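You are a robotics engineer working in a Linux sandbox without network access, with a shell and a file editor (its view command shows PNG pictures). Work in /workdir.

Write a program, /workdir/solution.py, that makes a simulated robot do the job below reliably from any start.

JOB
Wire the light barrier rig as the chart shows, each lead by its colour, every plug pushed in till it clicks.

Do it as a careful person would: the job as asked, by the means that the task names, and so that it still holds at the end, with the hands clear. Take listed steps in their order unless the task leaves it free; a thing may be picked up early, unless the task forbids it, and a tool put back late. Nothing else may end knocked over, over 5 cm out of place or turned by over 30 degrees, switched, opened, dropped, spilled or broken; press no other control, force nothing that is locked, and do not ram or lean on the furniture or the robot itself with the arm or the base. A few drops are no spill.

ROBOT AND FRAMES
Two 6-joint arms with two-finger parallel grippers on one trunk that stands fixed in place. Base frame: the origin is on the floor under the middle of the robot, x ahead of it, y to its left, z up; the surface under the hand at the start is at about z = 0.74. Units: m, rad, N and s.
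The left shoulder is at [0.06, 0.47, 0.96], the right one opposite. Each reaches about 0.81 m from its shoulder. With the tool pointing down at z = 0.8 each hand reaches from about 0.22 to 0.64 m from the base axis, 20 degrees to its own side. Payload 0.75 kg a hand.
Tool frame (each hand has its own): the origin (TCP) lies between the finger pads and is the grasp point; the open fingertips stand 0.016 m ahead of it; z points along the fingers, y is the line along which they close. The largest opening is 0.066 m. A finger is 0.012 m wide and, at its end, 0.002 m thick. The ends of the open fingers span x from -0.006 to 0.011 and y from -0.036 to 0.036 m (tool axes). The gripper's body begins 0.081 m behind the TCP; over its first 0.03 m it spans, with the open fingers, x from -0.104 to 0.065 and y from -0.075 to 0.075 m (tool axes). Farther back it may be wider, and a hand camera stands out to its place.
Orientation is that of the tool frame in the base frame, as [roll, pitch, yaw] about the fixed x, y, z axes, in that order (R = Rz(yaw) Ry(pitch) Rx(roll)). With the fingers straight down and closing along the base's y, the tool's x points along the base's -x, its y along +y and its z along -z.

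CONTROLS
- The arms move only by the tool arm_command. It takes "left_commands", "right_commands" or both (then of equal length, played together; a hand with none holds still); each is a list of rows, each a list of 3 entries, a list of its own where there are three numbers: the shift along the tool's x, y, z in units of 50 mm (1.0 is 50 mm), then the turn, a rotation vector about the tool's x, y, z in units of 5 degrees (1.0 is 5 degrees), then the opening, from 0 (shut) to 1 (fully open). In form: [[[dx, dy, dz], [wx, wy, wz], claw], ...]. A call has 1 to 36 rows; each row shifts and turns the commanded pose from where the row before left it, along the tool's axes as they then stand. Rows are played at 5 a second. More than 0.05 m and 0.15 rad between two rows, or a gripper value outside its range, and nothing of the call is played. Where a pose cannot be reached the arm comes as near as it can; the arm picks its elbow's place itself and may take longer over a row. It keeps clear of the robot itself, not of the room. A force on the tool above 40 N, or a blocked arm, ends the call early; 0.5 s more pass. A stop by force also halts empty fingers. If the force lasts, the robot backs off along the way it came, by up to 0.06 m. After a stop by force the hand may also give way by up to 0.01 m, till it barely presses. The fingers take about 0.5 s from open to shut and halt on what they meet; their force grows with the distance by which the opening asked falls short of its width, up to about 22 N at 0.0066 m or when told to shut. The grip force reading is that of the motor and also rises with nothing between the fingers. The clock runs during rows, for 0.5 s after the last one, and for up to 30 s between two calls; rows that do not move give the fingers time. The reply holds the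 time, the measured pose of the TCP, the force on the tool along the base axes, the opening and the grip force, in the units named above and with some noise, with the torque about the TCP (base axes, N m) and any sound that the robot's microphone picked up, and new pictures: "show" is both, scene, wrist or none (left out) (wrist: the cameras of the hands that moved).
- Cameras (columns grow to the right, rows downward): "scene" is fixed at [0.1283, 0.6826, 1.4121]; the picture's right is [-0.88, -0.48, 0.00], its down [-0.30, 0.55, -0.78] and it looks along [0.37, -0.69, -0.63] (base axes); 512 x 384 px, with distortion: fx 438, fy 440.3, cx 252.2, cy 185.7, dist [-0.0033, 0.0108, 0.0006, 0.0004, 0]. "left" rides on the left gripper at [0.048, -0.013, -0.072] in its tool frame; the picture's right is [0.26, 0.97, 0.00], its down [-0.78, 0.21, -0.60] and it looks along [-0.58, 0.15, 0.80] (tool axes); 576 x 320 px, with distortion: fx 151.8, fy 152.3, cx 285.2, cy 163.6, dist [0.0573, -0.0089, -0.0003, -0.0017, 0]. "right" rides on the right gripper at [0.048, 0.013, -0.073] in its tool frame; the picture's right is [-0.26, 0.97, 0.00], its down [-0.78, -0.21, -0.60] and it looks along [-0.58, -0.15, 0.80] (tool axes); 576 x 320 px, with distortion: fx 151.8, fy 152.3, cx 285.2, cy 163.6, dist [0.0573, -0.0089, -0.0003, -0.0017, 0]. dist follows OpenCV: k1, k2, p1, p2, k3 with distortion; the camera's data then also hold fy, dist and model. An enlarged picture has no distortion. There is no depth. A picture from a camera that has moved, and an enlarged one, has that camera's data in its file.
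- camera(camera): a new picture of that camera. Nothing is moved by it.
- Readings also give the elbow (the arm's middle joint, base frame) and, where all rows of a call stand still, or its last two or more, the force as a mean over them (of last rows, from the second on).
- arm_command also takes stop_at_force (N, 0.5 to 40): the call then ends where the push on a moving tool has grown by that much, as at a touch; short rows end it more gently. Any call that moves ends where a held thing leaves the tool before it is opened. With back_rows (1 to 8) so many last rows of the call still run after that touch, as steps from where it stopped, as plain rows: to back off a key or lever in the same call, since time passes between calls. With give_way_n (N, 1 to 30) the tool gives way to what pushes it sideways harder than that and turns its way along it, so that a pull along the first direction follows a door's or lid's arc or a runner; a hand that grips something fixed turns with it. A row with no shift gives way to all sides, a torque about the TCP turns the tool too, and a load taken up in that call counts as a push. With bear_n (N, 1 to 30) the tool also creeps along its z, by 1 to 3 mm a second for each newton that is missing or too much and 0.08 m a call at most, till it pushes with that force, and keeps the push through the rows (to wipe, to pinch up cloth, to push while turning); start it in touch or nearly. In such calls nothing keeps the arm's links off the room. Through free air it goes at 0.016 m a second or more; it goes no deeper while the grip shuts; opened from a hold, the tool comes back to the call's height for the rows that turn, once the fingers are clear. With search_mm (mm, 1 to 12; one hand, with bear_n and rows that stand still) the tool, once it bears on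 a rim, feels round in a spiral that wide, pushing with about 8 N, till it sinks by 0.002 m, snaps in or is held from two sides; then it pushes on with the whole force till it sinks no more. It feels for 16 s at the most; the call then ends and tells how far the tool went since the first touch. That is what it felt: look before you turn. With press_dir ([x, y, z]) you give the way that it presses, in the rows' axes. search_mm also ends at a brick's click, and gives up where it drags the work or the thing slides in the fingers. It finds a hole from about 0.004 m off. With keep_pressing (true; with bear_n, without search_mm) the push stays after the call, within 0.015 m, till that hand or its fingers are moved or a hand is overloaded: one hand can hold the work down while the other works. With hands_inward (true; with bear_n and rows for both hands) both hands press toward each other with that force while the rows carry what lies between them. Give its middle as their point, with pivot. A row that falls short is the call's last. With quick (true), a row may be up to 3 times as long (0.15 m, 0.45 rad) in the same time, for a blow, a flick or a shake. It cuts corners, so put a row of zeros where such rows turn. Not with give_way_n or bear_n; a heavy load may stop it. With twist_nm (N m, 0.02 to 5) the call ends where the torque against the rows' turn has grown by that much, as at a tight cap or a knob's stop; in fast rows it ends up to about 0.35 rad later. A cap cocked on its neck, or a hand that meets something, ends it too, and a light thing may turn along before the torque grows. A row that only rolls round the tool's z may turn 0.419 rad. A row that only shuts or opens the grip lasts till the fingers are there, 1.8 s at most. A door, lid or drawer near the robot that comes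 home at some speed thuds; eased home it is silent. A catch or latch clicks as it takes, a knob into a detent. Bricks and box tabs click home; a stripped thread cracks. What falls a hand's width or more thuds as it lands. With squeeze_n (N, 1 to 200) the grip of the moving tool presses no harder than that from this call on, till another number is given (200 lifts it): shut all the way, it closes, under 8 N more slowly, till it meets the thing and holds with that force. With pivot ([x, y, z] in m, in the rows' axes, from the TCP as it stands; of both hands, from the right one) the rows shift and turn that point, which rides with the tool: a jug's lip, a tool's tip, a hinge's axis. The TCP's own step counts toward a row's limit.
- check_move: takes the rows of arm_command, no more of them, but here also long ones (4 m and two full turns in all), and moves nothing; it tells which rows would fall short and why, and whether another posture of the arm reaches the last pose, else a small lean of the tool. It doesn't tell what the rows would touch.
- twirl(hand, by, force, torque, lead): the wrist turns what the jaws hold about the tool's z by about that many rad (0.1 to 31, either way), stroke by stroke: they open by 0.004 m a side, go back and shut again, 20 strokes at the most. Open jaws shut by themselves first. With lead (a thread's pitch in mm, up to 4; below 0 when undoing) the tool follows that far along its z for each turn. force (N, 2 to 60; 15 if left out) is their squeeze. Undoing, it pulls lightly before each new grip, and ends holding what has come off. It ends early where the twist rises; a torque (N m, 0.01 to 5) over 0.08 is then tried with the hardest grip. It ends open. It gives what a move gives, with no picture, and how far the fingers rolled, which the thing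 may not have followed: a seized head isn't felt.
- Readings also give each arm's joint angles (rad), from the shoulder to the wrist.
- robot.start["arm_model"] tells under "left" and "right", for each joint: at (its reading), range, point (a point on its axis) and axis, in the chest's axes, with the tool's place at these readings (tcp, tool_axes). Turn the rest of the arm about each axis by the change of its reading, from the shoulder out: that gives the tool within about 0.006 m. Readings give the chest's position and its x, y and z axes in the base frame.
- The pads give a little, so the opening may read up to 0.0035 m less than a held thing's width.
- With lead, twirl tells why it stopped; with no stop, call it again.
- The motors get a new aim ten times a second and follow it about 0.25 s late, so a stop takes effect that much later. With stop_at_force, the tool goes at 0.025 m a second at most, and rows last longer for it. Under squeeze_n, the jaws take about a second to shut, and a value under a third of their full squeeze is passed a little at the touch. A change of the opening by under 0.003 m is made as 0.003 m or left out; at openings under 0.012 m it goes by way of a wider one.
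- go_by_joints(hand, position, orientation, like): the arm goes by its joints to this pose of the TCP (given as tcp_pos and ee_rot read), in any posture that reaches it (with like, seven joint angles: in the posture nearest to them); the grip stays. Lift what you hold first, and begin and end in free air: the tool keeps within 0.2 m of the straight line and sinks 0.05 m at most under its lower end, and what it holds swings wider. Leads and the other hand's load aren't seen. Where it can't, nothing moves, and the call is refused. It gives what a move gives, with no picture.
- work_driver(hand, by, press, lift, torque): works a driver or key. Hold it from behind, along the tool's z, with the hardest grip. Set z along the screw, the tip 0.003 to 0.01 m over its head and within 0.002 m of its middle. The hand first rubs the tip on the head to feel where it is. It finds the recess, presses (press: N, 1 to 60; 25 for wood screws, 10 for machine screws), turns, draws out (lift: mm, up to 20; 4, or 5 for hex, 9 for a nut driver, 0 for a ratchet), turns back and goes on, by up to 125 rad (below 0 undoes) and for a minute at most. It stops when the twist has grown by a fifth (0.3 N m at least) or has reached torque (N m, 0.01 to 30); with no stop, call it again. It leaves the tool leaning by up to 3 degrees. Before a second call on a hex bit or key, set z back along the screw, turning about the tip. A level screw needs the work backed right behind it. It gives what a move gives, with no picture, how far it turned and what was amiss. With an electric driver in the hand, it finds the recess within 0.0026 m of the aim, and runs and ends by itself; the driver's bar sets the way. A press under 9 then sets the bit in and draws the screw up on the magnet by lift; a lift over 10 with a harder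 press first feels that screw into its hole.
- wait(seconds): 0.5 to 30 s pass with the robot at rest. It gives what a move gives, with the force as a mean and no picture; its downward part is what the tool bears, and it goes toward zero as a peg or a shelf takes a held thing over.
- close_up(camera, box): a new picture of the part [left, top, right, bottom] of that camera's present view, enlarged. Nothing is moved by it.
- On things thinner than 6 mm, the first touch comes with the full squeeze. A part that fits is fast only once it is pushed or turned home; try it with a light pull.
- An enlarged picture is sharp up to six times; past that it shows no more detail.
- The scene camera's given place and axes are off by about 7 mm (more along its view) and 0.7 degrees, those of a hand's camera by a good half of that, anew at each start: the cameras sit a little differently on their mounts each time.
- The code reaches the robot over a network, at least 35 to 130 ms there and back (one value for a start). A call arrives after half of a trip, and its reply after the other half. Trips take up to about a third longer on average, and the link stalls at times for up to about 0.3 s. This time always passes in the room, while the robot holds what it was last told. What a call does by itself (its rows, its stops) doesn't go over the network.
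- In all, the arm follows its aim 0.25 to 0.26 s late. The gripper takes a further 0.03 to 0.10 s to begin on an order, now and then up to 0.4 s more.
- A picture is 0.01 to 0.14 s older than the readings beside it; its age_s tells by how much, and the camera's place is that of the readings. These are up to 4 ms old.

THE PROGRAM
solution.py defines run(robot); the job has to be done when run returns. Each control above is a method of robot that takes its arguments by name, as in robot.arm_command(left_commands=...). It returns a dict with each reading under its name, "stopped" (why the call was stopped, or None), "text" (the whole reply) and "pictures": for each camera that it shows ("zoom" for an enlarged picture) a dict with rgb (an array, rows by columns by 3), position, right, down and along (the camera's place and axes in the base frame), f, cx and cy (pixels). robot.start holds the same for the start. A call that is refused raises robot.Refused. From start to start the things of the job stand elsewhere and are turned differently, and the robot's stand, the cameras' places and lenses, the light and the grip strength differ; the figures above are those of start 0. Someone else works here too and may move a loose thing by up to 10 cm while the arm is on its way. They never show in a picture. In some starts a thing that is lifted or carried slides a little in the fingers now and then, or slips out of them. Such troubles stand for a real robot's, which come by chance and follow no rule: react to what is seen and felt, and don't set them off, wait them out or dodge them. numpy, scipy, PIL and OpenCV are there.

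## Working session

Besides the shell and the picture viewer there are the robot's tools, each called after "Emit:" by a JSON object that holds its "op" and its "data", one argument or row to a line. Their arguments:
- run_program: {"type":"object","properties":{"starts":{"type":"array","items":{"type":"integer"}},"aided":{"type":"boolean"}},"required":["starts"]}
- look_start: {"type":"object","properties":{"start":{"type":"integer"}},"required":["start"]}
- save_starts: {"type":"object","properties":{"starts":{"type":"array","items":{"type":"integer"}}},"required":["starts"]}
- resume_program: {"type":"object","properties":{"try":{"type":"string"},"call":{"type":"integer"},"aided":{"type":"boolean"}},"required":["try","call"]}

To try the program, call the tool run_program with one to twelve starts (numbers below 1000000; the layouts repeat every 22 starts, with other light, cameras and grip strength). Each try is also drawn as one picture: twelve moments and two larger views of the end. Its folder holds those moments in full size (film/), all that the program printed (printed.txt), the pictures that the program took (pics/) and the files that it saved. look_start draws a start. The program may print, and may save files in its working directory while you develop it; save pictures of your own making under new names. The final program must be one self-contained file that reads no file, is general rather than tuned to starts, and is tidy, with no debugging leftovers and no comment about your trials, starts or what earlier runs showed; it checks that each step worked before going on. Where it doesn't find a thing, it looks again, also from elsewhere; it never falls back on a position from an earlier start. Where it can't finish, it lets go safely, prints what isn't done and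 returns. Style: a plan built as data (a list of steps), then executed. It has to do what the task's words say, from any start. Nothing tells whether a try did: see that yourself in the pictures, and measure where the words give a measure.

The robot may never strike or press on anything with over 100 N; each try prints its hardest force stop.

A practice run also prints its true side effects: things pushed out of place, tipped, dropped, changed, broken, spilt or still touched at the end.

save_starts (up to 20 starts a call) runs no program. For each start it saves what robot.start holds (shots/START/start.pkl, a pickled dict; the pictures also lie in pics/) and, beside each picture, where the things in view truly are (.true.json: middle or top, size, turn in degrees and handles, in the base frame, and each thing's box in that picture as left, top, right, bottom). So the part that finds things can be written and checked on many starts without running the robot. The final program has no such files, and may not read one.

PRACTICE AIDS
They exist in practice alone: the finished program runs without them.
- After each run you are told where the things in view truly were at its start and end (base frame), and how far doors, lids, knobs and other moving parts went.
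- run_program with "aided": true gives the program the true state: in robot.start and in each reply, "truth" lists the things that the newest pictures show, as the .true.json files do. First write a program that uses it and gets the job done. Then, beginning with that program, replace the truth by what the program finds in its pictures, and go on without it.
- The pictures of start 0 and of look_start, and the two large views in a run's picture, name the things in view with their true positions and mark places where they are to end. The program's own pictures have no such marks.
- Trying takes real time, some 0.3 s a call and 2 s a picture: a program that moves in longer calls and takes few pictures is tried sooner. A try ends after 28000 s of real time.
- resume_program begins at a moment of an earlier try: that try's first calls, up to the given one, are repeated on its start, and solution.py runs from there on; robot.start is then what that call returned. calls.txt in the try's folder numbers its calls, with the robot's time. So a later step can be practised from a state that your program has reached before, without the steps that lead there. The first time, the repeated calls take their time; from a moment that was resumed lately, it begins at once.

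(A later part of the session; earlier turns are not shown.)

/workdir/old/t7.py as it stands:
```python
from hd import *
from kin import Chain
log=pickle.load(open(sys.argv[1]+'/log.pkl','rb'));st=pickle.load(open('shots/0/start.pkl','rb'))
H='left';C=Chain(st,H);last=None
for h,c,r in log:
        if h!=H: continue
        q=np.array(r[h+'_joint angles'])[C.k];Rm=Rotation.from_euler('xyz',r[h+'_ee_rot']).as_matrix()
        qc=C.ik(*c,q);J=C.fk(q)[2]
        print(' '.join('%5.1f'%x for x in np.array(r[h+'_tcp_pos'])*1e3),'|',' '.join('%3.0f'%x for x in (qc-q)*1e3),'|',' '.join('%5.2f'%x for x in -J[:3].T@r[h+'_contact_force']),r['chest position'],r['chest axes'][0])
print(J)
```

```bash
cd /workdir && sed -n 1,330p src/g_job.py
```

```text
# ----------------------------------------------------------------------------------- the job
# Stations are x, y, z (m), yaw, pitch, roll (degrees) for the left hand.

PARKING = (0.30, 0.42, 1.05, -15, 0)
SURVEY_STATIONS = ((0.35, 0.13, 1.08, -11, -11, -18), (0.38, 0.13, 1.08, -16, 7, -14), (0.41, 0.13, 1.08, -20, 24, -8))
RIG_STATIONS = ((0.36, 0.13, 0.94, -15, 46), (0.40, 0.06, 0.95, -15, 52), (0.32, 0.08, 0.93, -15, 50))
CALIBRATION_STATIONS = ((-0.10, 0.12, 0.86, 15, 35, -25), (-0.15, 0.25, 0.85, 0, 45),  # x, y from the rig
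                        (-0.12, 0.12, 0.93, -70, 15), (-0.20, 0.38, 0.98, -45, 35))
CARRY_HEIGHT, SWING_HEIGHT = TABLE + 0.14, TABLE + 0.26
FINGER_BOX = (170, 85, 406, 216)


class Job:
    """The robot at the bench, with what it has found out and done so far."""

    def __init__(self, robot):
        self.arms = [Arm(robot, "left"), Arm(robot, "right")]
        self.rig, self.wiring, self.sightings = None, None, []
        self.active, self.approach, self.grip, self.table = self.arms[0], None, None, None
        self.seated, self.home_depths, self.sides = set(), {}, {}
        self.colour, self.letdowns, self.laid = None, [], []

    def park(self, arm):
        arm.move(shifted(arm.pose, max(0, 0.9 - arm.pose[2, 3]) * UP), arm.station(*PARKING))

    def use(self, arm):
        """Let this arm have the bench to itself."""
        if self.active is not arm:
            self.park(self.active)
        self.active = arm

    def tune_camera(self, arm):
        views = [arm.zoom(FINGER_BOX)]
        for station in SURVEY_STATIONS + RIG_STATIONS:
            arm.move(arm.station(*station))
            views.append(arm.zoom(FINGER_BOX))
            if station == SURVEY_STATIONS[1]:
                balance_colours(arm)
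            if station in RIG_STATIONS and (shift := camera_shift(views)) is not None:
                arm.mount_twist[:3] = shift
                return
        raise Setback(f"the {arm.side} camera does not show its fingers")

    def find_rig(self, arm):
        for station in RIG_STATIONS:
            arm.move(arm.station(*station))
            if (block := find_block(arm.look_wide())) is None:
                continue
            view = arm.look_at(block + lattice([-0.07, 0.0], [-0.13, 0.13], [0.0]))
            if (ports := find_ports(view)) is not None:
                self.rig = self.rig or Rig(ports)
                self.sightings += [(view, socket, pixel) for socket, pixel in zip(PORTS, view.project(ports))]
                calibrate(self.rig, self.arms, self.sightings)
                return
        raise Setback(f"the {arm.side} camera does not show the rig")

    def sight_sockets(self, arm):
        """Take the bearings of up to four sockets from where the hand is, and calibrate anew."""
        field, sockets = arm.present_view(), self.rig.sockets
        shown = np.flatnonzero(field.shows_freely(sockets, margin=4 * MM)
                               & (unit(sockets - field.origin) @ self.rig.inward > 0.4))
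        n = len(self.sightings)  #dev
        for socket in shown[np.linspace(0, len(shown) - 1, min(4, len(shown))).round().astype(int)]:
            view = arm.look_around(sockets[socket], 25 * MM)
            if (ring := fit_ring(view, sockets[socket], self.rig.inward)) is not None:
                self.sightings.append((view, socket, view.project(ring)))
        calibrate(self.rig, self.arms, self.sightings)
        r = calibrate(self.rig, self.arms, self.sightings)  #dev
        print('  cal', shown, [int(s[1]) for s in self.sightings[n:]], np.round(r[2 * n:], 1), 'rms %.2f' % r.std())  #dev

    def measure_rig(self, arm):
        """Calibrate the arm by taking the sockets' bearings from several postures."""
        self.use(arm)
        self.tune_camera(arm)
        self.find_rig(arm)
        self.sight_sockets(arm)
        for x, y, z, *angles in CALIBRATION_STATIONS:
            x, y, _ = placed(self.rig.pose, [x, arm.sign * y, 0])
            arm.move(arm.station(x, max(arm.sign * y, 0.1), z, *angles))
            self.sight_sockets(arm)
        print('CAL', arm.side, arm.joint_errors * 1e3, arm.mount_twist * 1e3, self.rig.pose[:2, 3] * 1e3, '%.1f' % (yaw_of(self.rig.inward) / DEG), now())  #dev

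    def read_wiring(self):
        arm, face = self.active, self.rig.pose[0, 3]
        for station in ((face - 0.14, 0.10, 1.03, -20, 60), (face - 0.18, 0.16, 1.0, -15, 68), (face - 0.1, 0.04, 1.06, -20, 55)):
            arm.move(arm.station(*station))
            if wiring := read_chart(arm.look_wide(), self.rig):
                print('CHART', [c for _, c in DEBUG[-1].most_common(3)], ''.join(c[0] for c in wiring))  #dev
                self.wiring = wiring
                return
        raise Setback("the chart cannot be read")

    def other_end(self, socket):
        return next(other for other, colour in enumerate(self.wiring) if colour == self.wiring[socket] and other != socket)

    @property
    def loose_ends(self):
        return 2 - sum(self.wiring[socket] == self.colour for socket in self.seated)

    def survey(self):
        """Map the bench, by one hand's camera or both, and give the loose plugs of the lead in work."""
        views = []
        for arm in sorted(self.arms, key=lambda arm: arm is not self.active):
            self.use(arm)
            arm.claw = 1.0
            for station in SURVEY_STATIONS[::-1]:
                self.travel(arm, arm.station(*station))
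                views += arm.look_wide()
            self.table = Map(views, frame([0.39, self.rig.pose[1, 3], LYING_HEIGHT]), 0.56, 1.2, 2 * MM)
            DEBUG.clear()  #dev
            plugs = self.table.plugs(self.colour, self.free_floor(self.table))
            print(' survey', arm.side, self.colour, np.array(DEBUG) * 100, [(placed(p, [-.0325, 0, 0])[:2] * 1e3).round().tolist() + [round(yaw_of(p[:3, 0]) / DEG)] for p in plugs], now())  #dev
            cv2.imwrite('map%03d.jpg' % (len(LOG) - 1), np.clip(self.table.image[::-1, :, ::-1], 0, 255).astype(np.uint8))  #dev
            note_map(self, views, self.colour)  #dev
            if len(plugs) >= self.loose_ends:
                break
        return plugs[:self.loose_ends + sum(self.letdowns_at(plug) > 0 for plug in plugs)]

    def letdowns_at(self, plug, arm=None, grip=None):
        """How many picks have failed at this place, of all or of those like the one given."""
        return sum(norm(place - plug[:3, 3]) < 15 * MM and (grip is None or (hand is arm and abs(back - grip.back) < 8 * MM))
                   for place, hand, back in self.letdowns)

    def free_floor(self, table):
        """The map's cells that show neither the rig nor a plug seated in it."""
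        rise = (SOCKET_HEIGHT - LYING_HEIGHT) / np.maximum(table.eyes[..., 2:] - LYING_HEIGHT, 0.1)
        x, y, _ = np.moveaxis(self.rig.local(table.grid + rise * (table.eyes - table.grid)), -1, 0)
        free = self.rig.local(table.grid)[..., 0] < -5 * MM
        for socket in self.seated:
            free &= (x < -PLUG_LENGTH) | (abs(y - SOCKET_PLACES[socket]) > 15 * MM)
        return free

    def overhead(self, arm, pose, height):
        """A pose in free air, at least at that height, drawn back from this one along its fingers."""
        spot = placed(pose, [0, 0, max(0, height - pose[2, 3]) / pose[2, 2]])
        spot[0] = np.clip(spot[0], 0.28, self.rig.pose[0, 3] - 0.08)
        choices = [frame(place, pose[:3, :3]) for place in np.linspace(spot, [0.33, 0.25 * arm.sign, spot[2]], 20)]
        return next((choice for choice in choices if arm.chain.leeway(choice) > 0.08), shifted(pose, 30 * MM * UP))

    def travel(self, arm, *goals):
        """Go up, across, and down through the goals.

        A lead whose other end is loose is carried high, so that its bend swings round in the air
        and does not shove that end about.
        """
        height = SWING_HEIGHT if self.grip and self.loose_ends == 2 else CARRY_HEIGHT
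        if norm(arm.pose[:3, 3] - goals[0][:3, 3]) > 40 * MM:
            goals = (self.overhead(arm, arm.pose, height), self.overhead(arm, goals[0], height), *goals)
        arm.move(*goals)

    def fits(self, arm, tool, leeway=0.1):
        return (headroom(tool, self.rig, self.seated) > 2 * MM and stand_clearance(tool) > -4 * MM
                and arm.chain.leeway(tool) > leeway
                and stand_clearance(arm.chain.pose(arm.chain.solve(tool) - arm.joint_errors)) > 0)

    def choose_approach(self, socket):
        """The arm, and the pitch and roll of its hand, that best push a plug into this socket."""
        def merit(approach):
            held = Grip(USUAL_BACK, approach.pitch).held
            tool = pushing_pose(self.rig.sockets[socket] + HOME_DEPTH * self.rig.inward, self.rig.inward, approach.roll, held)
            return (min(approach.arm.chain.leeway(tool), 0.22) + 30 * min(headroom(tool, self.rig, self.seated), 5 * MM)
                    + approach.arm.sign * tool[1, 3] - 0.1 * abs(approach.roll) - 0.2 * approach.pitch)

        return max((Approach(arm, pitch * DEG, -arm.sign * roll * DEG)
                    for arm in self.arms for pitch in (20, 30) for roll in (0, 8, 16, 24, 32)), key=merit)

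    def choose_grip(self, table, targets, ranks, backs, arms, present=None):
        """The target, arm and grip that serve best: clear of other things, and fit for pushing in if that can be.

        ranks tell how much less each target is wanted. None if all grips are out of reach or too crowded.
        """
        options = []
        for (target, rank), back in itertools.product(zip(targets, ranks), backs):
            clutter = 1 - table.share(["mat"], Grip(back, 0).footprint(target))
            for arm, angles in itertools.product(arms, GRIP_ATTITUDES):
                grip = Grip(back, *angles)
                doubt = 6 * clutter + 0.4 * self.letdowns_at(target) + 0.8 * self.letdowns_at(target, arm, grip)
                cost = (rank + doubt + (not self.approach.takes(arm, grip)) - 0.3 * arm.sign * target[1, 3]
                        + min(1e3 * (back - USUAL_BACK) ** 2, 10 * back) + 0.1 * abs(grip.turn)
                        + 0.4 * abs(grip.roll) + 0.4 * abs(grip.pitch - self.approach.pitch)
                        + (2 * norm(angles - astuple(present)[1:]) if present else 0))
                if doubt < 1.6 + 0.3 * len(self.laid) + 0.6 * bool(present):
                    options.append((cost, target, arm, grip))
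        for cost, target, arm, grip in sorted(options, key=lambda option: option[0]):
            if self.fits(arm, grip.tool(target)) and self.fits(arm, grip.tool(target, 45), 0.03):
                print('  grip', arm.side, 'cost %.2f' % cost, np.array([grip.back * 1e3, grip.pitch / DEG, grip.roll / DEG, grip.turn / DEG]), 'clutter %.2f' % (1 - table.share(["mat"], grip.footprint(target))))  #dev
                return target, arm, grip
        return None

    def look_closely(self, arm, target, grip, leeway):
        """A map of the mat round the target, and the target's pose as it shows within leeway (mm) of where it was."""
        middle = target @ frame([-min(grip.back, USUAL_BACK), 0, 0])
        view = arm.look_around(middle[:3, 3], (28 + leeway) * MM + max(0, grip.back - PLUG_LENGTH))
        patch = Map([view], middle, 0.14, 0.14, MM)
        note_map(self, [view], self.colour, middle)  #dev
        if grip.back == 0:
            found, share = patch.cable_near(self.colour, target, np.arange(-leeway, leeway + 1), np.arange(-30, 31, 5), (-12, 13))
            found = found if share > 0.4 else None
        else:
            guesses = patch.plugs(self.colour, self.free_floor(patch)) if leeway > 10 else []
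            guess = min(guesses, default=target, key=lambda plug: norm(plug[:3, 3] - target[:3, 3]))
            found = fit_plug(view, guess, self.colour, (2, 2, 2.5, 4, 5) if guesses else (2, 2, 1.5, 3, 3))
        if found is None:
            raise Setback("the lead is not where it was seen")
        print('  look', twist_between(target, found) * 1e3, 'truth', truth_of(self.colour, found), now())  #dev
        return patch, found

    def pick_up(self, target, arm, grip):
        """Look at a plug or a spot of cable from ever nearer, and close the fingers on it."""
        self.use(arm)
        letdown = (target[:3, 3], arm, grip.back)
        try:
            for _ in range(2):
                arm.claw, present = HOVER_OPENING / FULL_OPENING, grip
                self.travel(arm, grip.tool(target, 45))
                patch, target = self.look_closely(arm, target, grip, 22)
                if not (choice := self.choose_grip(patch, [target], [0], GRIP_PLACES if grip.back else [0], [arm], grip)):
                    raise Setback("the fingers have no room there")
                if astuple(grip := choice[2])[1:] == astuple(present)[1:]:
                    break
            arm.claw = grip.opening / FULL_OPENING
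            arm.edge_to(grip.tool(target, 23), gain=1)
            target = self.look_closely(arm, target, grip, 5)[1]
            for gap in (12, 4, 0):
                arm.edge_to(grip.tool(target, gap), gain=0.7)
                print('   down', gap, twist_between(grip.tool(target), arm.pose)[:3] @ target[:3, :3] * 1e3, end='')  #dev
            print()  #dev
            self.close_on(arm, grip)
        except Setback:
            self.letdowns.append(letdown)
            raise
        self.grip = grip
        if grip.back:
            self.draw_back(arm, patch, target)

    def close_on(self, arm, grip):
        arm.set_opening(0)
        print('  opening %.1f' % (arm.reading("opening") * 1e3), arm.reading("grasp_force"))  #dev
        if not grip.fits_opening(arm.reading("opening")):
            raise Setback("the fingers did not close on the lead alone")

    def draw_back(self, arm, patch, plug):
        """Draw the plug out backward if a cable crosses its front, on which it would hook when lifted."""
        length = self.grip.back + 15 * MM
        crossing = length * patch.flanks(COLOURS, plug, (-self.grip.back / MM, 15), (10, 19))
        away = shifted(arm.pose, 3 * MM * UP - length * heading(yaw_of(plug[:3, 0])))
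        print('  front %.1f' % (crossing * 1e3))  #dev
        if crossing > 2.5 * MM and self.fits(arm, away, 0.03):
            print('DRAW')  #dev
            arm.move(away, stride=12 * MM)

    def tug(self, plugs):
        """Take the cable, and drag its loose end into the open from where it is hidden or cannot be gripped."""
        boots = [self.rig.sockets[socket] - (PLUG_LENGTH - HOME_DEPTH) * self.rig.inward
                 for socket in self.seated if self.wiring[socket] == self.colour]
        if plugs:
            course = self.table.trace(self.colour, tail_of(plugs[0]))
            course, hidden = [pose @ ABOUT_TURN for pose in course], 0.0
        elif boots:
            course = self.table.trace(self.colour, pointing(self.table.shown_at(boots[0]), -self.rig.inward))[::-1]
            hidden = CABLE_LENGTH - len(course) * TRACE_STEP
        else:
            raise Setback(f"the {self.colour} lead does not show")
        lengths = np.arange(len(course)) * TRACE_STEP
        print('TUG', len(course), '%.2f' % hidden)  #dev
        if not (choice := self.choose_grip(self.table, course[3:40:2], 5 * lengths[3:40:2], [0], self.arms)):
            raise Setback(f"no hand can get at the {self.colour} lead")
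        target, arm, grip = choice
        tail = hidden + next(length for pose, length in zip(course, lengths) if pose is target)
        end, wish = course[0][:3, 3], self.handy_spot(course[0][1, 3])

        def dragged(goal):
            return pointing(goal + (tail + PLUG_LENGTH) * unit(end - goal), end - goal)

        def cost(goal):
            slack = max(0, tail + 0.05 - norm(end - goal))
            strain = sum(max(0, norm(boot - goal) + tail + 0.04 - CABLE_LENGTH) for boot in boots)
            return (norm(placed(dragged(goal), [-USUAL_BACK, 0, 0]) - wish) + 3 * slack + 20 * strain
                    - 0.5 * self.table.share(["mat", self.colour], placed(dragged(goal), PLUG_ROOM)))

        goals = sorted(lattice(np.arange(0.24, self.rig.pose[0, 3] - 0.07, 0.02), np.arange(-0.44, 0.45, 0.02), [LYING_HEIGHT]), key=cost)
        tools = (shifted(grip.tool(target, 15), goal - target[:3, 3]) for goal in goals)
        if (tool := next((tool for tool in tools if self.fits(arm, tool, 0.15)), None)) is None:
            raise Setback("there is no room to pull the lead")
        self.pick_up(target, arm, grip)
        print('PULL', (target[:2, 3] * 1e3).astype(int), (tool[:2, 3] * 1e3).astype(int))  #dev
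        self.laid.append(dragged(tool[:3, 3])[:3, 3])
        arm.move(arm.pose @ frame([0, 0, -45 * MM]), tool @ frame([0, 0, -35 * MM]), tool, stride=15 * MM)
        self.let_go()

    def turn_to(self, colour):
        if self.colour != colour:
            self.colour, self.letdowns, self.laid = colour, [], []

    def find_leads(self):
        """Note on which side of the rig's middle, 1 for left and -1 for right, each lead lies."""
        for colour in COLOURS:
            self.turn_to(colour)
            plugs = self.table.plugs(colour, self.free_floor(self.table)) if self.table else []
            if not (plugs := plugs or self.survey()):
                raise Setback(f"the {colour} lead does not show")
            course = [pose[:3, 3] for pose in self.table.trace(colour, tail_of(plugs[0]))]
            self.sides[colour] = 1 if self.rig.local(course)[:, 1].mean() > 0 else -1

    def set_aside(self, colour):
        """Lay both of the lead's plugs beyond the rig's end, where no other lead will come to lie over them."""
        self.turn_to(colour)
        arm = next(arm for arm in self.arms if arm.sign == self.sides[colour])
        self.approach = Approach(arm, 20 * DEG, 0.0)
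        self.use(arm)
        for _ in range(5):
            plugs = self.survey()
            within = [plug for plug in plugs if arm.sign * self.rig.local(plug[:3, 3])[1] < SOCKET_PLACES[0] + 0.03]
            if (done := len(plugs) - len(within)) >= 2:
                return
            if choice := self.choose_plug(within, arm.sign):
                self.pick_up(*choice)
                wish = placed(self.rig.pose, [-0.02 - 0.05 * done, arm.sign * (0.50 - 0.05 * done), 0])
                self.lay_down(wish, -arm.sign * 0.77)
            else:
                self.tug(within)
        raise Setback("its plugs do not come to lie there")

    def handy_spot(self, y):
        """Where, near that y, a plug lies well for the arm that is to push it in."""
        side = self.approach.arm.sign
        return np.array([self.rig.pose[0, 3] / 2 + 0.115, side * max(side * y, 0.06), LYING_HEIGHT])

    def let_go(self):
```

```bash
cd /workdir && sed -n 331,620p src/g_job.py; cat src/0_dev.py; cat devtail.py; cat build.py
```

```text
        arm, self.grip = self.active, None
        arm.relax()
        arm.set_opening(max(24 * MM, arm.reading("opening")))
        arm.move(arm.pose @ frame([0, 0, -15 * MM]), arm.pose @ frame([0, 0, -35 * MM]), stride=12 * MM)

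    def lay_down(self, wish=None, slant=None):
        """Lay the held plug on free mat where the arm that is to push it in can take it.

        wish is the place for it, and slant the sine of its yaw.
        """
        arm, grip, approach = self.active, self.grip, self.approach
        if wish is None:
            wish, slant = self.handy_spot(0.6 * arm.pose[1, 3]), np.clip(np.cos(grip.turn) * -arm.pose[0, 1], -0.6, 0.6)
        spots = [pointing([x, y, LYING_HEIGHT], heading(yaw * DEG)) for x, y, yaw in lattice(
            np.arange(0.32, max(wish[0] + 0.05, self.rig.pose[0, 3] - 0.06), 0.015),
            wish[1] + np.arange(-0.21, 0.22, 0.015), (-50, -25, 0, 25, 50))]
        spots.sort(key=lambda spot: norm(placed(spot, [-USUAL_BACK, 0, 0])[:2] - wish[:2]) + 0.06 * abs(spot[1, 0] - slant)
                   - 1.5 * self.table.share(["mat"], placed(spot, PLUG_ROOM))
                   + 0.05 * sum(norm(place - spot[:3, 3]) < 30 * MM for place in self.laid))
        for spot in spots:
            retake = Grip(USUAL_BACK + 10 * MM, approach.pitch).tool(spot)
            if self.fits(arm, grip.tool(spot), 0.15) and self.fits(approach.arm, retake, 0.2):
                break
        else:
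            raise Setback("there is no room to lay the plug down")
        print('  lay', spot[:2, 3] * 1e3, round(yaw_of(spot[:3, 0]) / DEG), 'mat %.2f' % self.table.share(["mat"], placed(spot, PLUG_ROOM)), now())  #dev
        self.laid.append(spot[:3, 3])
        self.travel(arm, grip.tool(spot, 15))
        for gap in (6, 2):
            arm.edge_to(grip.tool(spot, gap), gain=0.8)
        self.let_go()

    def choose_plug(self, plugs, side):
        """The plug, arm and grip to go on with, or None.

        Of two loose ends the one on that side (1 for left) goes first, so that the lead is not twisted;
        but an end that lies close to the robot's stand is seen to first, lest it be pushed under it.
        """
        if not plugs:
            return None
        middle, hindmost = np.mean([plug[:3, 3] for plug in plugs], axis=0), min(plugs, key=lambda plug: plug[0, 3])
        if self.laid:
            plugs = sorted(plugs, key=lambda plug: norm(plug[:3, 3] - self.laid[-1]))
        elif hindmost[0, 3] < STAND_FRONT + 0.06 and len(self.letdowns) < 3:
            plugs = [hindmost]
        else:
            plugs = sorted(plugs, key=lambda plug: side * (middle - plug[:3, 3]) @ plug[:3, 1])
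        return self.choose_grip(self.table, plugs, 1.5 * np.arange(len(plugs)), GRIP_PLACES, self.arms)

    def fetch(self, socket):
        """Get a plug for the socket into the hand that is to push it in, by way of the mat if need be."""
        for _ in range(4):
            plugs = self.survey()
            if choice := self.choose_plug(plugs, np.sign(self.other_end(socket) - socket)):
                self.pick_up(*choice)
                if self.approach.takes(self.active, self.grip):
                    return
                self.lay_down()
            else:
                self.tug(plugs)
        raise Setback("the plug does not come to lie where it can be gripped well")

    def line_up(self, socket, approach, held):
        """Bring the plug before the socket and look at both: gives the socket's centre and the plug's pose in the hand."""
        arm, inward, hole = approach.arm, self.rig.inward, self.rig.sockets[socket]
        eye = placed(inv(arm.pose), arm.present_view().origin)[1]
        aside = np.sign(eye) * np.clip(1.5 * (abs(eye) - 11 * MM), 0, 14 * MM)

        def waiting(gap, up=2, shift=0):
            tip = hole + (up * UP - gap * inward) * MM
            return pushing_pose(tip, inward, approach.roll, held) @ frame([0, aside + shift * MM, 0])

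        self.travel(arm, waiting(50), waiting(38), waiting(30))
        view = arm.look_around(placed(arm.pose @ held, [-USUAL_BACK, 0, 0]), 30 * MM)
        plug = fit_plug(view, view.tool @ held, self.wiring[socket], (4, 0.7, 2, 5, 1.5))
        if (plug is None or (plug[:3, 3] - view.tool[:3, 3]) @ plug[:3, 0] < 19 * MM
                or abs(plug[2, 0] - (view.tool @ held)[2, 0]) > 14 * DEG):
            raise Setback("the plug does not sit right in the fingers")
        print('  held', DEBUG[-1][2] / [MM, MM, MM, DEG, DEG], 'sup %.2f like %.2f' % DEBUG[-1][3:], 'truth', truth_of(self.wiring[socket], plug), now())  #dev
        for elsewhere in (None, waiting(34, 0), waiting(34, -3, 4), waiting(34, -3, -4)):
            if elsewhere is not None:
                print('RELOOK')  #dev
                arm.edge_to(elsewhere, gain=1)
            ring = fit_ring(arm.look_around(hole, 14 * MM), hole, inward, 12 * MM, 12 * MM)
            if ring is not None and norm(ring - hole) < 10 * MM:
                print('  ring', (ring - hole) @ self.rig.pose[:3, :3] * 1e3, 'score %.2f unexpl %.2f blur %.1f' % DEBUG[-1])  #dev
                return ring, inv(view.tool) @ plug
        raise Setback("the socket does not show")

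    def enter(self, approach, ring, held):
        """Lead the pin into the socket under a light push, feeling about if it meets the rim; tells whether it is in."""
        arm, inward = approach.arm, self.rig.inward
        self.tell = lambda tag: print('    ', tag, *(twist_between(pushing_pose(ring, inward, approach.roll, held) @ held, arm.pose @ held).reshape(2, 3) @ self.rig.pose[:3, :3] * [[1e3], [1 / DEG]]), arm.reading('contact_force'))  #dev
        arm.heard.clear()
        arm.edge_to(pushing_pose(ring - 22 * MM * inward, inward, approach.roll, held), gain=1)
        for aside, up in ((0, 0), (0, 1), (0, -1)):
            for reach in (-15, -9, -4, 1.5):
                tip = ring + self.rig.pose[:3, :3] @ [reach, aside, up] * MM
                arm.edge_to(pushing_pose(tip, inward, approach.roll, held))
                self.tell('at %4.1f' % reach)  #dev
            for force in arm.press(inward, (2, 4, 6, 6), ALL_JOINTS):
                self.tell('F %2d' % force)  #dev
                if force == 6 and ((arm.pose @ held)[:3, 3] - ring) @ inward > 2 * MM:
                    return True
            print('MISS')  #dev
            arm.relax()
        return False

    def push_home(self, arm, forces):
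        """Push ever harder, and tell whether the plug clicked."""
        for force in arm.press(self.rig.inward, forces, STIFF_ELBOW):
            self.tell('F %2d' % (force + 6))  #dev
            if "snap" in arm.heard:
                return True
        print('JAM')  #dev
        return False

    def connect(self, socket):
        """Get a plug of the socket's colour and push it in till it clicks."""
        if socket in self.home_depths:
            self.inspect(socket)
        if socket in self.seated:
            return
        self.turn_to(self.wiring[socket])
        approach = self.approach = self.choose_approach(socket)
        print('SOCKET', socket, self.wiring[socket], approach.arm.side, approach.pitch / DEG, approach.roll / DEG, now())  #dev
        self.fetch(socket)
        arm, held = approach.arm, self.grip.held
        for _ in range(3):
            ring, held = self.line_up(socket, approach, held)
            self.home_depths[socket] = np.inf
            if self.enter(approach, ring, held) and self.push_home(arm, range(2, 22, 2)):
                self.letdowns, self.laid = [], []
                return self.note_seated(socket, approach)
            self.draw_out(arm)
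        raise Setback("the plug did not click")

    def draw_out(self, arm):
        arm.relax()
        arm.move(shifted(arm.pose, -30 * MM * self.rig.inward), stride=8 * MM)

    def plug_in(self, socket, approach):
        """Look at the socket from close by: the pose of the plug in it, or None if it is empty."""
        arm, hole, inward = approach.arm, self.rig.sockets[socket], self.rig.inward
        grasp = pushing_pose(hole, inward, approach.roll, Grip(USUAL_BACK, approach.pitch).held)
        self.use(arm)
        for offset in ([0, 0, -45], [10, 12, -60], [-8, -12, -60]):
            arm.claw = HOVER_OPENING / FULL_OPENING
            self.travel(arm, grasp @ frame(np.multiply(offset, MM)))
            view = arm.look_around(hole - 22 * MM * inward, 36 * MM)
            plug = fit_plug(view, pointing(hole + 8 * MM * inward, inward), self.wiring[socket], (3, 1.5, 1.5, 3, 2))
            print('  inspect', socket, None if plug is None else (plug[:3, 3] - hole) @ self.rig.pose[:3, :3] * 1e3, now())  #dev
            if plug is not None or fit_ring(view, hole, inward, 10 * MM, 10 * MM) is not None:
                return plug
        raise Setback("neither the socket nor a plug in it shows")

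    def note_seated(self, socket, approach):
        """Let go of the plug that has clicked, and note how deep it then sits."""
        self.seated.add(socket)
        self.home_depths[socket] = HOME_DEPTH
        self.let_go()
        if (plug := self.plug_in(socket, approach)) is None:
            raise Setback("the plug came out again")
        self.home_depths[socket] = self.rig.local(plug[:3, 3])[0]

    def inspect(self, socket):
        """Look whether the socket's plug sits as deep as at its click, and push it home if it does not."""
        approach = self.choose_approach(socket)
        if (plug := self.plug_in(socket, approach)) is None:
            print('EMPTY', socket)  #dev
            self.seated.discard(socket)
            self.home_depths.pop(socket, None)
        elif self.rig.local(plug[:3, 3])[0] < self.home_depths.get(socket, np.inf) - 1 * MM:
            print('HANGS', socket)  #dev
            self.seated.discard(socket)
            self.push_again(socket, approach, plug)
        else:
            self.seated.add(socket)

    def push_again(self, socket, approach, plug):
        arm, grip = approach.arm, Grip(USUAL_BACK + 3 * MM, approach.pitch)
        self.tell = lambda tag: print('    ', tag, self.rig.local((arm.pose @ grip.held)[:3, 3]) * 1e3, arm.reading('contact_force'))  #dev
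        arm.claw = grip.opening / FULL_OPENING
        arm.heard.clear()
        for gap in (22, 11, 4, 0):
            arm.edge_to(pushing_pose(plug[:3, 3], self.rig.inward, approach.roll, grip.held) @ frame([0, 0, -gap * MM]), 0.7)
        arm.set_opening(0)
        if not grip.fits_opening(arm.reading("opening")):
            raise Setback("the fingers did not close on the plug alone")
        if self.push_home(arm, range(4, 21, 2)):
            return self.note_seated(socket, approach)
        self.let_go()
        plug = self.plug_in(socket, approach)
        if plug is None or self.rig.local(plug[:3, 3])[0] < min(self.home_depths.get(socket, np.inf), HOME_DEPTH + MM) - 1.5 * MM:
            raise Setback("the plug does not go home")
        self.seated.add(socket)

    def recover(self):
        """After a setback, lay down what the hand holds and lift it clear."""
        arm = self.active
        try:
            if self.grip and self.grip.back and self.grip.fits_opening(arm.reading("opening")):
                if self.rig.local(arm.pose[:3, 3])[0] > -50 * MM:
                    self.draw_out(arm)
                self.lay_down()
        except Setback:
            arm.move(shifted(arm.pose, (LYING_HEIGHT + 15 * MM - arm.pose[2, 3]) * UP))
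        if arm.claw == 0:
            self.let_go()
        if arm.adrift:
            arm.move(self.overhead(arm, arm.pose, CARRY_HEIGHT))
            arm.anchor()

    def stand_clear(self):
        for arm in sorted(self.arms, key=lambda arm: arm is not self.active):
            self.park(arm)
            if arm.adrift:
                arm.anchor()


# ---------------------------------------------------------------------------------- the plan

@dataclass(frozen=True)
class Step:
    """What is to be done, by which of the job's actions, and how often it may be tried."""
    purpose: str
    action: Callable
    arguments: tuple = ()
    tries: int = 3


def carry_out(job, step):
    """Try the step till it has worked, and tell whether it did."""
    reason = None
    for _ in range(step.tries):
        try:
            if reason:
                job.recover()
            step.action(*step.arguments)
            return True
        except Setback as setback:
            print('  SETBACK', setback, now())  #dev
            reason = setback
    print(f"Could not {step.purpose}: {reason}")
    return False


def wiring_steps(job):
    """The steps that wire the open sockets, so ordered that no lead is laid over another's loose plugs.

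    Leads that lie on the right but belong on the left are set aside and come last. The right half
    of the rig is wired first, then the left, and of each lead the end at the block goes in first.
    """
    def home(colour):
        return 1 if SOCKET_PLACES[np.equal(job.wiring, colour)].sum() > 0 else -1

    def turn(socket):
        colour = job.wiring[socket]
        return home(colour), home(colour) != job.sides[colour], colour, abs(SOCKET_PLACES[socket])

    strays = [colour for colour in COLOURS if job.sides[colour] < home(colour) and not job.seated]
    sockets = sorted(set(range(len(SOCKET_NAMES))) - job.seated, key=turn)
    return ([Step(f"set the {colour} lead aside", job.set_aside, (colour,)) for colour in strays]
            + [Step(f"plug the {job.wiring[socket]} lead into {SOCKET_NAMES[socket]}", job.connect, (socket,))
               for socket in sockets])


def run(robot):
    job = Job(robot)
    plan = [Step("move the hands aside", job.stand_clear)]
    plan += [Step(f"measure the rig with the {arm.side} hand", job.measure_rig, (arm,)) for arm in job.arms]
    plan += [Step("read the chart", job.read_wiring), Step("find the leads", job.find_leads)]
    if all(carry_out(job, step) for step in plan):
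        for _ in range(3):
            plan = wiring_steps(job)
            plan += [Step(f"check {name}", job.inspect, (socket,)) for socket, name in enumerate(SOCKET_NAMES)]
            for step in plan:
                if not carry_out(job, step):
                    carry_out(job, Step("let go", job.recover))
            if len(job.seated) == len(SOCKET_NAMES):
                break
    carry_out(job, Step("move the hands aside", job.stand_clear))
    print('SEATED', len(job.seated))  #dev
DEBUG=[]


# ---- development harness
import sys, pickle, time, traceback
np.set_printoptions(suppress=True, linewidth=220, precision=1)
LOG = []; FITS = []
class Recorder:
    def __init__(s, robot):
        s.robot = robot; s.start = robot.start; s.Refused = robot.Refused; LOG.append(('start', {}, robot.start))
    def __getattr__(s, name):
        def call(**kw):
            r = getattr(s.robot, name)(**kw)
            q = dict(r); q['pictures'] = {k: {a: b for a, b in p.items() if a != 'rgb'} for k, p in (r.get('pictures') or {}).items()}
            LOG.append((name, kw, q))
            if r.get('stopped') or r.get('heard') or 'out of reach' in r['text']:
                print('   !!', len(LOG) - 1, r.get('stopped'), r.get('heard'), 'OUT OF REACH' if 'out of reach' in r['text'] else '')
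            return r
        return call
def now():
    return '[%d t=%.0f]' % (len(LOG) - 1, next(r['clock'] for _, _, r in LOG[::-1] if 'clock' in r))
def truth_of(colour, pose):
    c = placed(pose, [-.0325, 0, 0])
    T = [np.array(t['centre']) for t in LOG[-1][2].get('truth') or [] if t['name'] == colour + ' plug']
    return min(((t - c) @ pose[:3, :3] * 1e3 for t in T), key=norm, default=None)
MAPS = []
def note_map(job, views, colour, pose=None):
    T = {(t['name'], tuple(t['centre'])) for v in views for t in LOG[v.call][2].get('truth') or [] if 'plug' in t['name']}
    MAPS.append(dict(views=[dict(view={n: x for n, x in vars(v).items() if n not in ('rgb', 'arm')}, gain=v.arm.colour_gain) for v in views],
                     colour=colour, pose=pose, rig=job.rig.pose, seated=set(job.seated), truth=T, call=len(LOG) - 1))
def _wrap(f):
    def g(view, *a, **k):
        DEBUG.clear(); r = f(view, *a, **k)
        d = {n: v for n, v in vars(view).items() if n not in ('rgb', 'arm')}
        FITS.append(dict(f=f.__name__, view=d, gain=view.arm.colour_gain, side=view.arm.side, a=a, k=k, r=r))
        return r
    return g
_zoom = Arm.zoom
def zoom(s, box):
    v = _zoom(s, box); v.call = len(LOG) - 1; return v
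Arm.zoom = zoom
fit_plug = _wrap(fit_plug); fit_ring = _wrap(fit_ring)
_run = run
def run(robot):
    if 'REPLAY' not in globals(): sys.stdout = open('out.txt', 'w', buffering=1)
    t = time.time()
    try: _run(Recorder(robot))
    except Exception: traceback.print_exc(file=sys.stdout)
    finally:
        print('END', now(), 'real %.0f cpu %.0f' % (time.time() - t, time.process_time()))
        if 'REPLAY' not in globals(): pickle.dump((LOG, FITS, MAPS), open('log.pkl', 'wb'))
import glob,sys,re
def text(final=False,extra=None):
    s=''
    for f in sorted(glob.glob('/workdir/src/[a-z]*.py')):
        t=open(f).read();s+=('\n' if s else '')+t
    if final: return ''.join(l for l in s.splitlines(True) if not l.rstrip().endswith('#dev'))
    return s+'\nDEBUG=[]\n'+(open(extra).read() if extra else '')+open('/workdir/devtail.py').read()
if __name__=='__main__':
    a=sys.argv[1:];s=text(a==['final'],a[0] if a and a[0]!='final' else None);compile(s,'solution.py','exec');open('/workdir/solution.py','w').write(s);print(len(s.splitlines()),'lines')
```

```bash
cd /workdir && diff old/src_ctx5/g_job.py src/g_job.py | head -220; cat ed.py brief.py stops.py
```

```text
18c18
<         self.arms = [Arm(robot, "right"), Arm(robot, "left")]
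---
>         self.arms = [Arm(robot, "left"), Arm(robot, "right")]
20,21c20,21
<         self.active, self.approach, self.grip, self.table = None, None, None, None
<         self.seated, self.home_depths = set(), {}
---
>         self.active, self.approach, self.grip, self.table = self.arms[0], None, None, None
>         self.seated, self.home_depths, self.sides = set(), {}, {}
29c29
<         if self.active not in (None, arm):
---
>         if self.active is not arm:
110c110
<             self.table = Map(views, frame([0.39, 0, LYING_HEIGHT]), 0.56, 1.1, 2 * MM)
---
>             self.table = Map(views, frame([0.39, self.rig.pose[1, 3], LYING_HEIGHT]), 0.56, 1.2, 2 * MM)
258c258
<             course = self.table.trace(self.colour, plugs[0] @ frame([-PLUG_LENGTH, 0, 0]) @ ABOUT_TURN)
---
>             course = self.table.trace(self.colour, tail_of(plugs[0]))
291a292,324
>     def turn_to(self, colour):
>         if self.colour != colour:
>             self.colour, self.letdowns, self.laid = colour, [], []
> 
>     def find_leads(self):
>         """Note on which side of the rig's middle, 1 for left and -1 for right, each lead lies."""
>         for colour in COLOURS:
>             self.turn_to(colour)
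>             plugs = self.table.plugs(colour, self.free_floor(self.table)) if self.table else []
>             if not (plugs := plugs or self.survey()):
>                 raise Setback(f"the {colour} lead does not show")
>             course = [pose[:3, 3] for pose in self.table.trace(colour, tail_of(plugs[0]))]
>             self.sides[colour] = 1 if self.rig.local(course)[:, 1].mean() > 0 else -1
> 
>     def set_aside(self, colour):
>         """Lay both of the lead's plugs beyond the rig's end, where no other lead will come to lie over them."""
>         self.turn_to(colour)
>         arm = next(arm for arm in self.arms if arm.sign == self.sides[colour])
>         self.approach = Approach(arm, 20 * DEG, 0.0)
>         self.use(arm)
>         for _ in range(5):
>             plugs = self.survey()
>             within = [plug for plug in plugs if arm.sign * self.rig.local(plug[:3, 3])[1] < SOCKET_PLACES[0] + 0.03]
>             if (done := len(plugs) - len(within)) >= 2:
>                 return
>             if choice := self.choose_plug(within, arm.sign):
>                 self.pick_up(*choice)
>                 wish = placed(self.rig.pose, [-0.02 - 0.05 * done, arm.sign * (0.50 - 0.05 * done), 0])
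>                 self.lay_down(wish, -arm.sign * 0.77)
>             else:
>                 self.tug(within)
>         raise Setback("its plugs do not come to lie there")
> 
303,304c336,340
<     def lay_down(self):
<         """Lay the held plug on free mat where the arm that is to push it in can take it."""
---
>     def lay_down(self, wish=None, slant=None):
>         """Lay the held plug on free mat where the arm that is to push it in can take it.
> 
>         wish is the place for it, and slant the sine of its yaw.
>         """
306,307c342,343
<         wish = self.handy_spot(0.6 * arm.pose[1, 3])
<         slant = np.clip(np.cos(grip.turn) * -arm.pose[0, 1], -0.6, 0.6)
---
>         if wish is None:
>             wish, slant = self.handy_spot(0.6 * arm.pose[1, 3]), np.clip(np.cos(grip.turn) * -arm.pose[0, 1], -0.6, 0.6)
309,310c345,347
<             np.arange(0.32, self.rig.pose[0, 3] - 0.06, 0.015), np.arange(-0.24, 0.25, 0.015), (-50, -25, 0, 25, 50))]
<         spots.sort(key=lambda spot: norm(placed(spot, [-USUAL_BACK, 0, 0]) - wish) + 0.06 * abs(spot[1, 0] - slant)
---
>             np.arange(0.32, max(wish[0] + 0.05, self.rig.pose[0, 3] - 0.06), 0.015),
>             wish[1] + np.arange(-0.21, 0.22, 0.015), (-50, -25, 0, 25, 50))]
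>         spots.sort(key=lambda spot: norm(placed(spot, [-USUAL_BACK, 0, 0])[:2] - wish[:2]) + 0.06 * abs(spot[1, 0] - slant)
326,327c363,364
<     def fetch(self, socket):
<         """Get a plug for the socket into the hand that is to push it in, by way of the mat if need be.
---
>     def choose_plug(self, plugs, side):
>         """The plug, arm and grip to go on with, or None.
329,330c366,367
<         Of two loose ends the left one goes to the left socket, so that the lead is not twisted; but
<         an end that lies close to the robot's stand is seen to first, lest it be pushed under it.
---
>         Of two loose ends the one on that side (1 for left) goes first, so that the lead is not twisted;
>         but an end that lies close to the robot's stand is seen to first, lest it be pushed under it.
331a369,381
>         if not plugs:
>             return None
>         middle, hindmost = np.mean([plug[:3, 3] for plug in plugs], axis=0), min(plugs, key=lambda plug: plug[0, 3])
>         if self.laid:
>             plugs = sorted(plugs, key=lambda plug: norm(plug[:3, 3] - self.laid[-1]))
>         elif hindmost[0, 3] < STAND_FRONT + 0.06 and len(self.letdowns) < 3:
>             plugs = [hindmost]
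>         else:
>             plugs = sorted(plugs, key=lambda plug: side * (middle - plug[:3, 3]) @ plug[:3, 1])
>         return self.choose_grip(self.table, plugs, 1.5 * np.arange(len(plugs)), GRIP_PLACES, self.arms)
> 
>     def fetch(self, socket):
>         """Get a plug for the socket into the hand that is to push it in, by way of the mat if need be."""
334,342c384
<             if self.laid:
<                 plugs.sort(key=lambda plug: norm(plug[:3, 3] - self.laid[-1]))
<             elif plugs:
<                 middle = np.mean([plug[:3, 3] for plug in plugs], axis=0)
<                 plugs.sort(key=lambda plug: (plug[:3, 3] - middle) @ plug[:3, 1], reverse=socket < self.other_end(socket))
<                 hindmost = min(plugs, key=lambda plug: plug[0, 3])
<                 if hindmost[0, 3] < STAND_FRONT + 0.06 and len(self.letdowns) < 3:
<                     plugs = [hindmost]
<             if choice := self.choose_grip(self.table, plugs, 1.5 * np.arange(len(plugs)), GRIP_PLACES, self.arms):
---
>             if choice := self.choose_plug(plugs, np.sign(self.other_end(socket) - socket)):
355,357c397,403
<         aside = frame([0, np.sign(eye) * np.clip(1.5 * (abs(eye) - 11 * MM), 0, 14 * MM), 0])
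<         self.travel(arm, *(pushing_pose(hole - gap * MM * inward + 2 * MM * UP, inward, approach.roll, held) @ aside
<                            for gap in (50, 38, 30)))
---
>         aside = np.sign(eye) * np.clip(1.5 * (abs(eye) - 11 * MM), 0, 14 * MM)
> 
>         def waiting(gap, up=2, shift=0):
>             tip = hole + (up * UP - gap * inward) * MM
>             return pushing_pose(tip, inward, approach.roll, held) @ frame([0, aside + shift * MM, 0])
> 
>         self.travel(arm, waiting(50), waiting(38), waiting(30))
360c406,407
<         if plug is None or (plug[:3, 3] - view.tool[:3, 3]) @ plug[:3, 0] < 19 * MM:
---
>         if (plug is None or (plug[:3, 3] - view.tool[:3, 3]) @ plug[:3, 0] < 19 * MM
>                 or abs(plug[2, 0] - (view.tool @ held)[2, 0]) > 14 * DEG):
363,367c410,418
<         ring = fit_ring(arm.look_around(hole, 14 * MM), hole, inward, 12 * MM, 12 * MM)
<         if ring is None or norm(ring - hole) > 10 * MM:
<             raise Setback("the socket does not show")
<         print('  ring', (ring - hole) @ self.rig.pose[:3, :3] * 1e3, 'score %.2f unexpl %.2f blur %.1f' % DEBUG[-1])  #dev
<         return ring, inv(view.tool) @ plug
---
>         for elsewhere in (None, waiting(34, 0), waiting(34, -3, 4), waiting(34, -3, -4)):
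>             if elsewhere is not None:
>                 print('RELOOK')  #dev
>                 arm.edge_to(elsewhere, gain=1)
>             ring = fit_ring(arm.look_around(hole, 14 * MM), hole, inward, 12 * MM, 12 * MM)
>             if ring is not None and norm(ring - hole) < 10 * MM:
>                 print('  ring', (ring - hole) @ self.rig.pose[:3, :3] * 1e3, 'score %.2f unexpl %.2f blur %.1f' % DEBUG[-1])  #dev
>                 return ring, inv(view.tool) @ plug
>         raise Setback("the socket does not show")
403,404c454
<         if self.colour != self.wiring[socket]:
<             self.colour, self.letdowns, self.laid = self.wiring[socket], [], []
---
>         self.turn_to(self.wiring[socket])
489a540,542
>         if arm.adrift:
>             arm.move(self.overhead(arm, arm.pose, CARRY_HEIGHT))
>             arm.anchor()
493a547,548
>             if arm.adrift:
>                 arm.anchor()
523c578,595
< ORDER = (3, 0, 4, 7, 6, 5, 1, 2)
---
> def wiring_steps(job):
>     """The steps that wire the open sockets, so ordered that no lead is laid over another's loose plugs.
> 
>     Leads that lie on the right but belong on the left are set aside and come last. The right half
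>     of the rig is wired first, then the left, and of each lead the end at the block goes in first.
>     """
>     def home(colour):
>         return 1 if SOCKET_PLACES[np.equal(job.wiring, colour)].sum() > 0 else -1
> 
>     def turn(socket):
>         colour = job.wiring[socket]
>         return home(colour), home(colour) != job.sides[colour], colour, abs(SOCKET_PLACES[socket])
> 
>     strays = [colour for colour in COLOURS if job.sides[colour] < home(colour) and not job.seated]
>     sockets = sorted(set(range(len(SOCKET_NAMES))) - job.seated, key=turn)
>     return ([Step(f"set the {colour} lead aside", job.set_aside, (colour,)) for colour in strays]
>             + [Step(f"plug the {job.wiring[socket]} lead into {SOCKET_NAMES[socket]}", job.connect, (socket,))
>                for socket in sockets])
530c602
<     plan += [Step("read the chart", job.read_wiring)]
---
>     plan += [Step("read the chart", job.read_wiring), Step("find the leads", job.find_leads)]
532,534c604,605
<         for _ in range(2):
<             plan = [Step(f"plug the {job.wiring[socket]} lead into {SOCKET_NAMES[socket]}", job.connect, (socket,), 3)
<                     for socket in ORDER if socket not in job.seated]
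---
>         for _ in range(3):
>             plan = wiring_steps(job)
def sub(f,a,b,n=1):
    f='/workdir/src/'+f+'.py' if '.' not in f else f
    s=open(f).read();assert s.count(a)>=1 and (n==0 or s.count(a)==n),(f,a,s.count(a));open(f,'w').write(s.replace(a,b))
def cut(f,a,b,new):
    f='/workdir/src/'+f+'.py';s=open(f).read();i=s.index(a);j=s.index(b,i+1) if b else len(s);open(f,'w').write(s[:i]+new+s[j:])
import sys,re,glob
def brief(f,only=None):
    o='';on=only is None
    for l in open(f):
        w=l.split()
        if not w: continue
        if w[0]=='SOCKET':
            on=only is None or w[1] in only
            if on:o+='\n%s%s %s:'%(w[1],w[2][0],w[3][0])
            continue
        if not on and w[0]!='END': continue
        if w[0]=='survey': o+=' m%s'%w[-2][1:]+''.join('(%d,%d,%d)'%tuple(map(float,x.split(','))) for x in re.findall(r'\[(-?[\d.]+, -?[\d.]+, -?\d+)\]',l) if only)
        elif w[0]=='grip': v=[float(x) for x in re.findall(r'\[(.*?)\]',l)[0].split()];g=' %s%d'%(w[1][0].upper(),v[0])+('/%d/%d/%d'%tuple(v[1:]) if v[1:]!=[20,0,0] else '')+(' c'+w[-1] if float(w[-1])>.04 else '')
        elif w[0]=='down': o+=g
        elif w[0]=='lay': v=re.findall(r'-?[\d.]+',l);o+=' lay(%d,%d,%d)'%tuple(map(float,v[:3]))+(' mat'+v[3] if float(v[3])<.97 else '')
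        elif w[0]=='HOIST': o+=' H'+w[2].strip('].')
        elif w[0]=='SETBACK': o+=' !'+('' if 'stopped' in l else '_'.join(x for x in w[1:-2] if x not in('the','plug','is','it','was','can','at'))[:22])+w[-2]+']'
        elif w[0]=='!!': o+=' <'+('40N' if 'limit' in l else 'LOST' if 'left the tool' in l else 'BLOCKED' if 'blocked' in l else ' '.join(x for x in w[2:] if x!='None')[:70])+'>'
        elif w[0][0].isupper() and w[0] not in('CAL','CHART','F','Could') or 'Error' in l: o+=' '+l.strip()
    if not only: o=re.sub(r'\n(\d\w) \w:( m\d+)+ [LR][23]\d(/20/-?8/0)? <snap>',r' \1+',o)
    return o
if __name__=='__main__':
  for a in sys.argv[2:] or ['*']:
    s,*only=a.split(':')
    for f in sorted(glob.glob(f'runs/{int(sys.argv[1]):03d}_start{s}/out.txt')): print('==',f.split('/')[1],brief(f,only[0] if only else None))
from hd import *
np.set_printoptions(precision=2)
n=sys.argv[1]
for d in sorted(glob.glob(f'runs/{int(n):03d}_*')):
    s=d.split('start')[1]
    if sys.argv[2:] and s not in sys.argv[2:]: continue
    L=loadrun(n,s)[0];k=0
    for i,(nm,kw,r) in enumerate(L):
        if nm=='arm_command' and (r['stopped'] or 'out of reach' in r['text']):
            h='left' if 'left_commands' in kw else 'right'
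            t=[l for l in r['text'].splitlines() if 'out of reach' in l or 'stopped' in l]
            k+=1
            if k<8: print(s,i,h[0],len(kw[h+'_commands']),np.round(np.array(r[h+'_tcp_pos'])*1e3).astype(int),np.delete(r[h+'_joint angles'],2),re.sub(r'\((left|right) hand\)|; the commanded pose is now the measured one|\(the readings.*?\)','',' | '.join(t))[:170])
```

```bash
cd /workdir && cat maps.py last.py t7.py tr.py pics.py; ls runs | tail -40; du -sh runs; df -h /workdir | tail -1
```

```text
from hd import *
import os
if os.path.exists('v/a.png'):os.remove('v/a.png')
ims=[];lab=[]
for a in sys.argv[4:]:
    s,r=a.split(':')
    for k in r.split(','):
        k=min((int(f.split('map')[1][:-4]) for f in glob.glob(rundir(sys.argv[3],s)+'/map*.jpg')),key=lambda c:abs(c-int(k)))
        im=cv2.imread(rundir(sys.argv[3],s)+'/map%03d.jpg'%int(k))[...,::-1]
        ims.append(np.ascontiguousarray(np.rot90(im)));lab.append(f'{s}:{k}')
vis.grid(ims,'v/a.png',int(sys.argv[1]),float(sys.argv[2]),lab)
from hd import *
ims=[];lab=[]
for d in sorted(glob.glob(f'runs/{int(sys.argv[1]):03d}_*'),key=lambda d:int(d.split('start')[1])):
    f=sorted(glob.glob(d+'/map*.jpg'),key=lambda f:int(f.split('map')[1][:-4]))[-1];im=cv2.imread(f)[...,::-1];ims.append(np.ascontiguousarray(np.rot90(im)));lab.append(d.split('start')[1]+':'+f.split('map')[1][:-4])
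vis.grid(ims,'v/a.png',int(sys.argv[2]),float(sys.argv[3]),lab)
from mk import *
import builtins
def job(n,s,c,socket):
    m,j,T,V=mapat(n,s,c);L=loadrun(n,s)[0];rb=Fake(L[0][2]);J0=Job(rb);J0.rig=j.rig;J0.seated=j.seated;J0.wiring=j.wiring;J0.table=T;J0.colour=J0.wiring[socket];J0.approach=J0.choose_approach(socket)
    J0.pick_up=lambda *a:None;J0.let_go=lambda:None
    for a in J0.arms:a.move=lambda *a,**k:None
    return J0,T.plugs(J0.colour,J0.free_floor(T))
if __name__=='__main__':
  for n,s,c,k in ((22,3,498,4),(22,21,343,1),(22,19,83,4),(20,6,565,6),(20,1,796,6)):
    J0,P=job(n,s,c,k);P.sort(key=lambda p:p[0,3]);t=time.time()
    print(s,c,[p[:2,3] for p in P],J0.choose_grip(J0.table,P[:1],[0],GRIP_PLACES,J0.arms) is None,'%.1f'%(time.time()-t))
    try: J0.tug(P);print(J0.laid,'%.1f'%(time.time()-t))
    except Setback as e: print(e)
from aims import *
np.set_printoptions(precision=0)
for a in sys.argv[2:]:
    s,r=a.split(':');lo,hi=map(int,r.split('-'));L=loadrun(sys.argv[1],s)[0];O=aims(sys.argv[1],s);ch={h:Chain(L[0][2],h) for h in('left','right')}
    for i in range(lo,hi+1):
        if i in O:
            o=O[i];h=o['h'];r=L[i][2]
            print(s,i,h[0],o['n'],re.sub(r'\.? +',' ','%s aim %s F %s'%(np.array(r[h+'_tcp_pos'])*1e3,None if o['qa'] is None else ch[h].pose(o['qa'])[:3,3]*1e3,o['F'])),'op %.1f'%(r[h+'_opening']*1e3),r.get('heard') or '',(r['stopped'] or '')[11:60])
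from hd import *
import os
if os.path.exists('v/a.png'):os.remove('v/a.png')
ims=[];lab=[];cols=int(sys.argv[1]);scale=float(sys.argv[2])
for a in sys.argv[3:]:
    run,rng=a.split(':');n,s=run.split('_');F=zoomfiles(n,s)
    for r in rng.split(','):
        if r[0]=='m':
            ims.append(cv2.imread(rundir(n,s)+'/map%03d.jpg'%int(r[1:]))[...,::-1]);lab.append(f'{s}:{r}');continue
        lo,hi=(r.split('-')*2)[:2]
        for k in range(int(lo),int(hi)+1):
            if k in F: ims.append(cv2.imread(F[k])[...,::-1]);lab.append(f'{s}:{k}')
vis.grid(ims,'v/a.png',cols,scale,lab);print(len(ims),ims[0].shape)
022_start21
022_start3
022_start5
022_start6
022_start7
022_start8
023_start0
023_start19
023_start21
023_start6
024_start0
024_start1
024_start10
024_start14
024_start19
024_start20
024_start21
024_start3
024_start5
024_start6
024_start7
024_start8
025_start0
025_start10
025_start14
025_start19
025_start3
025_start5
025_start7
025_start8
026_start0
026_start1
026_start10
026_start13
026_start14
026_start21
026_start3
026_start4
026_start5
026_start7
5.3G	runs
/dev/vda        252G  6.8G   75G   9% /
```

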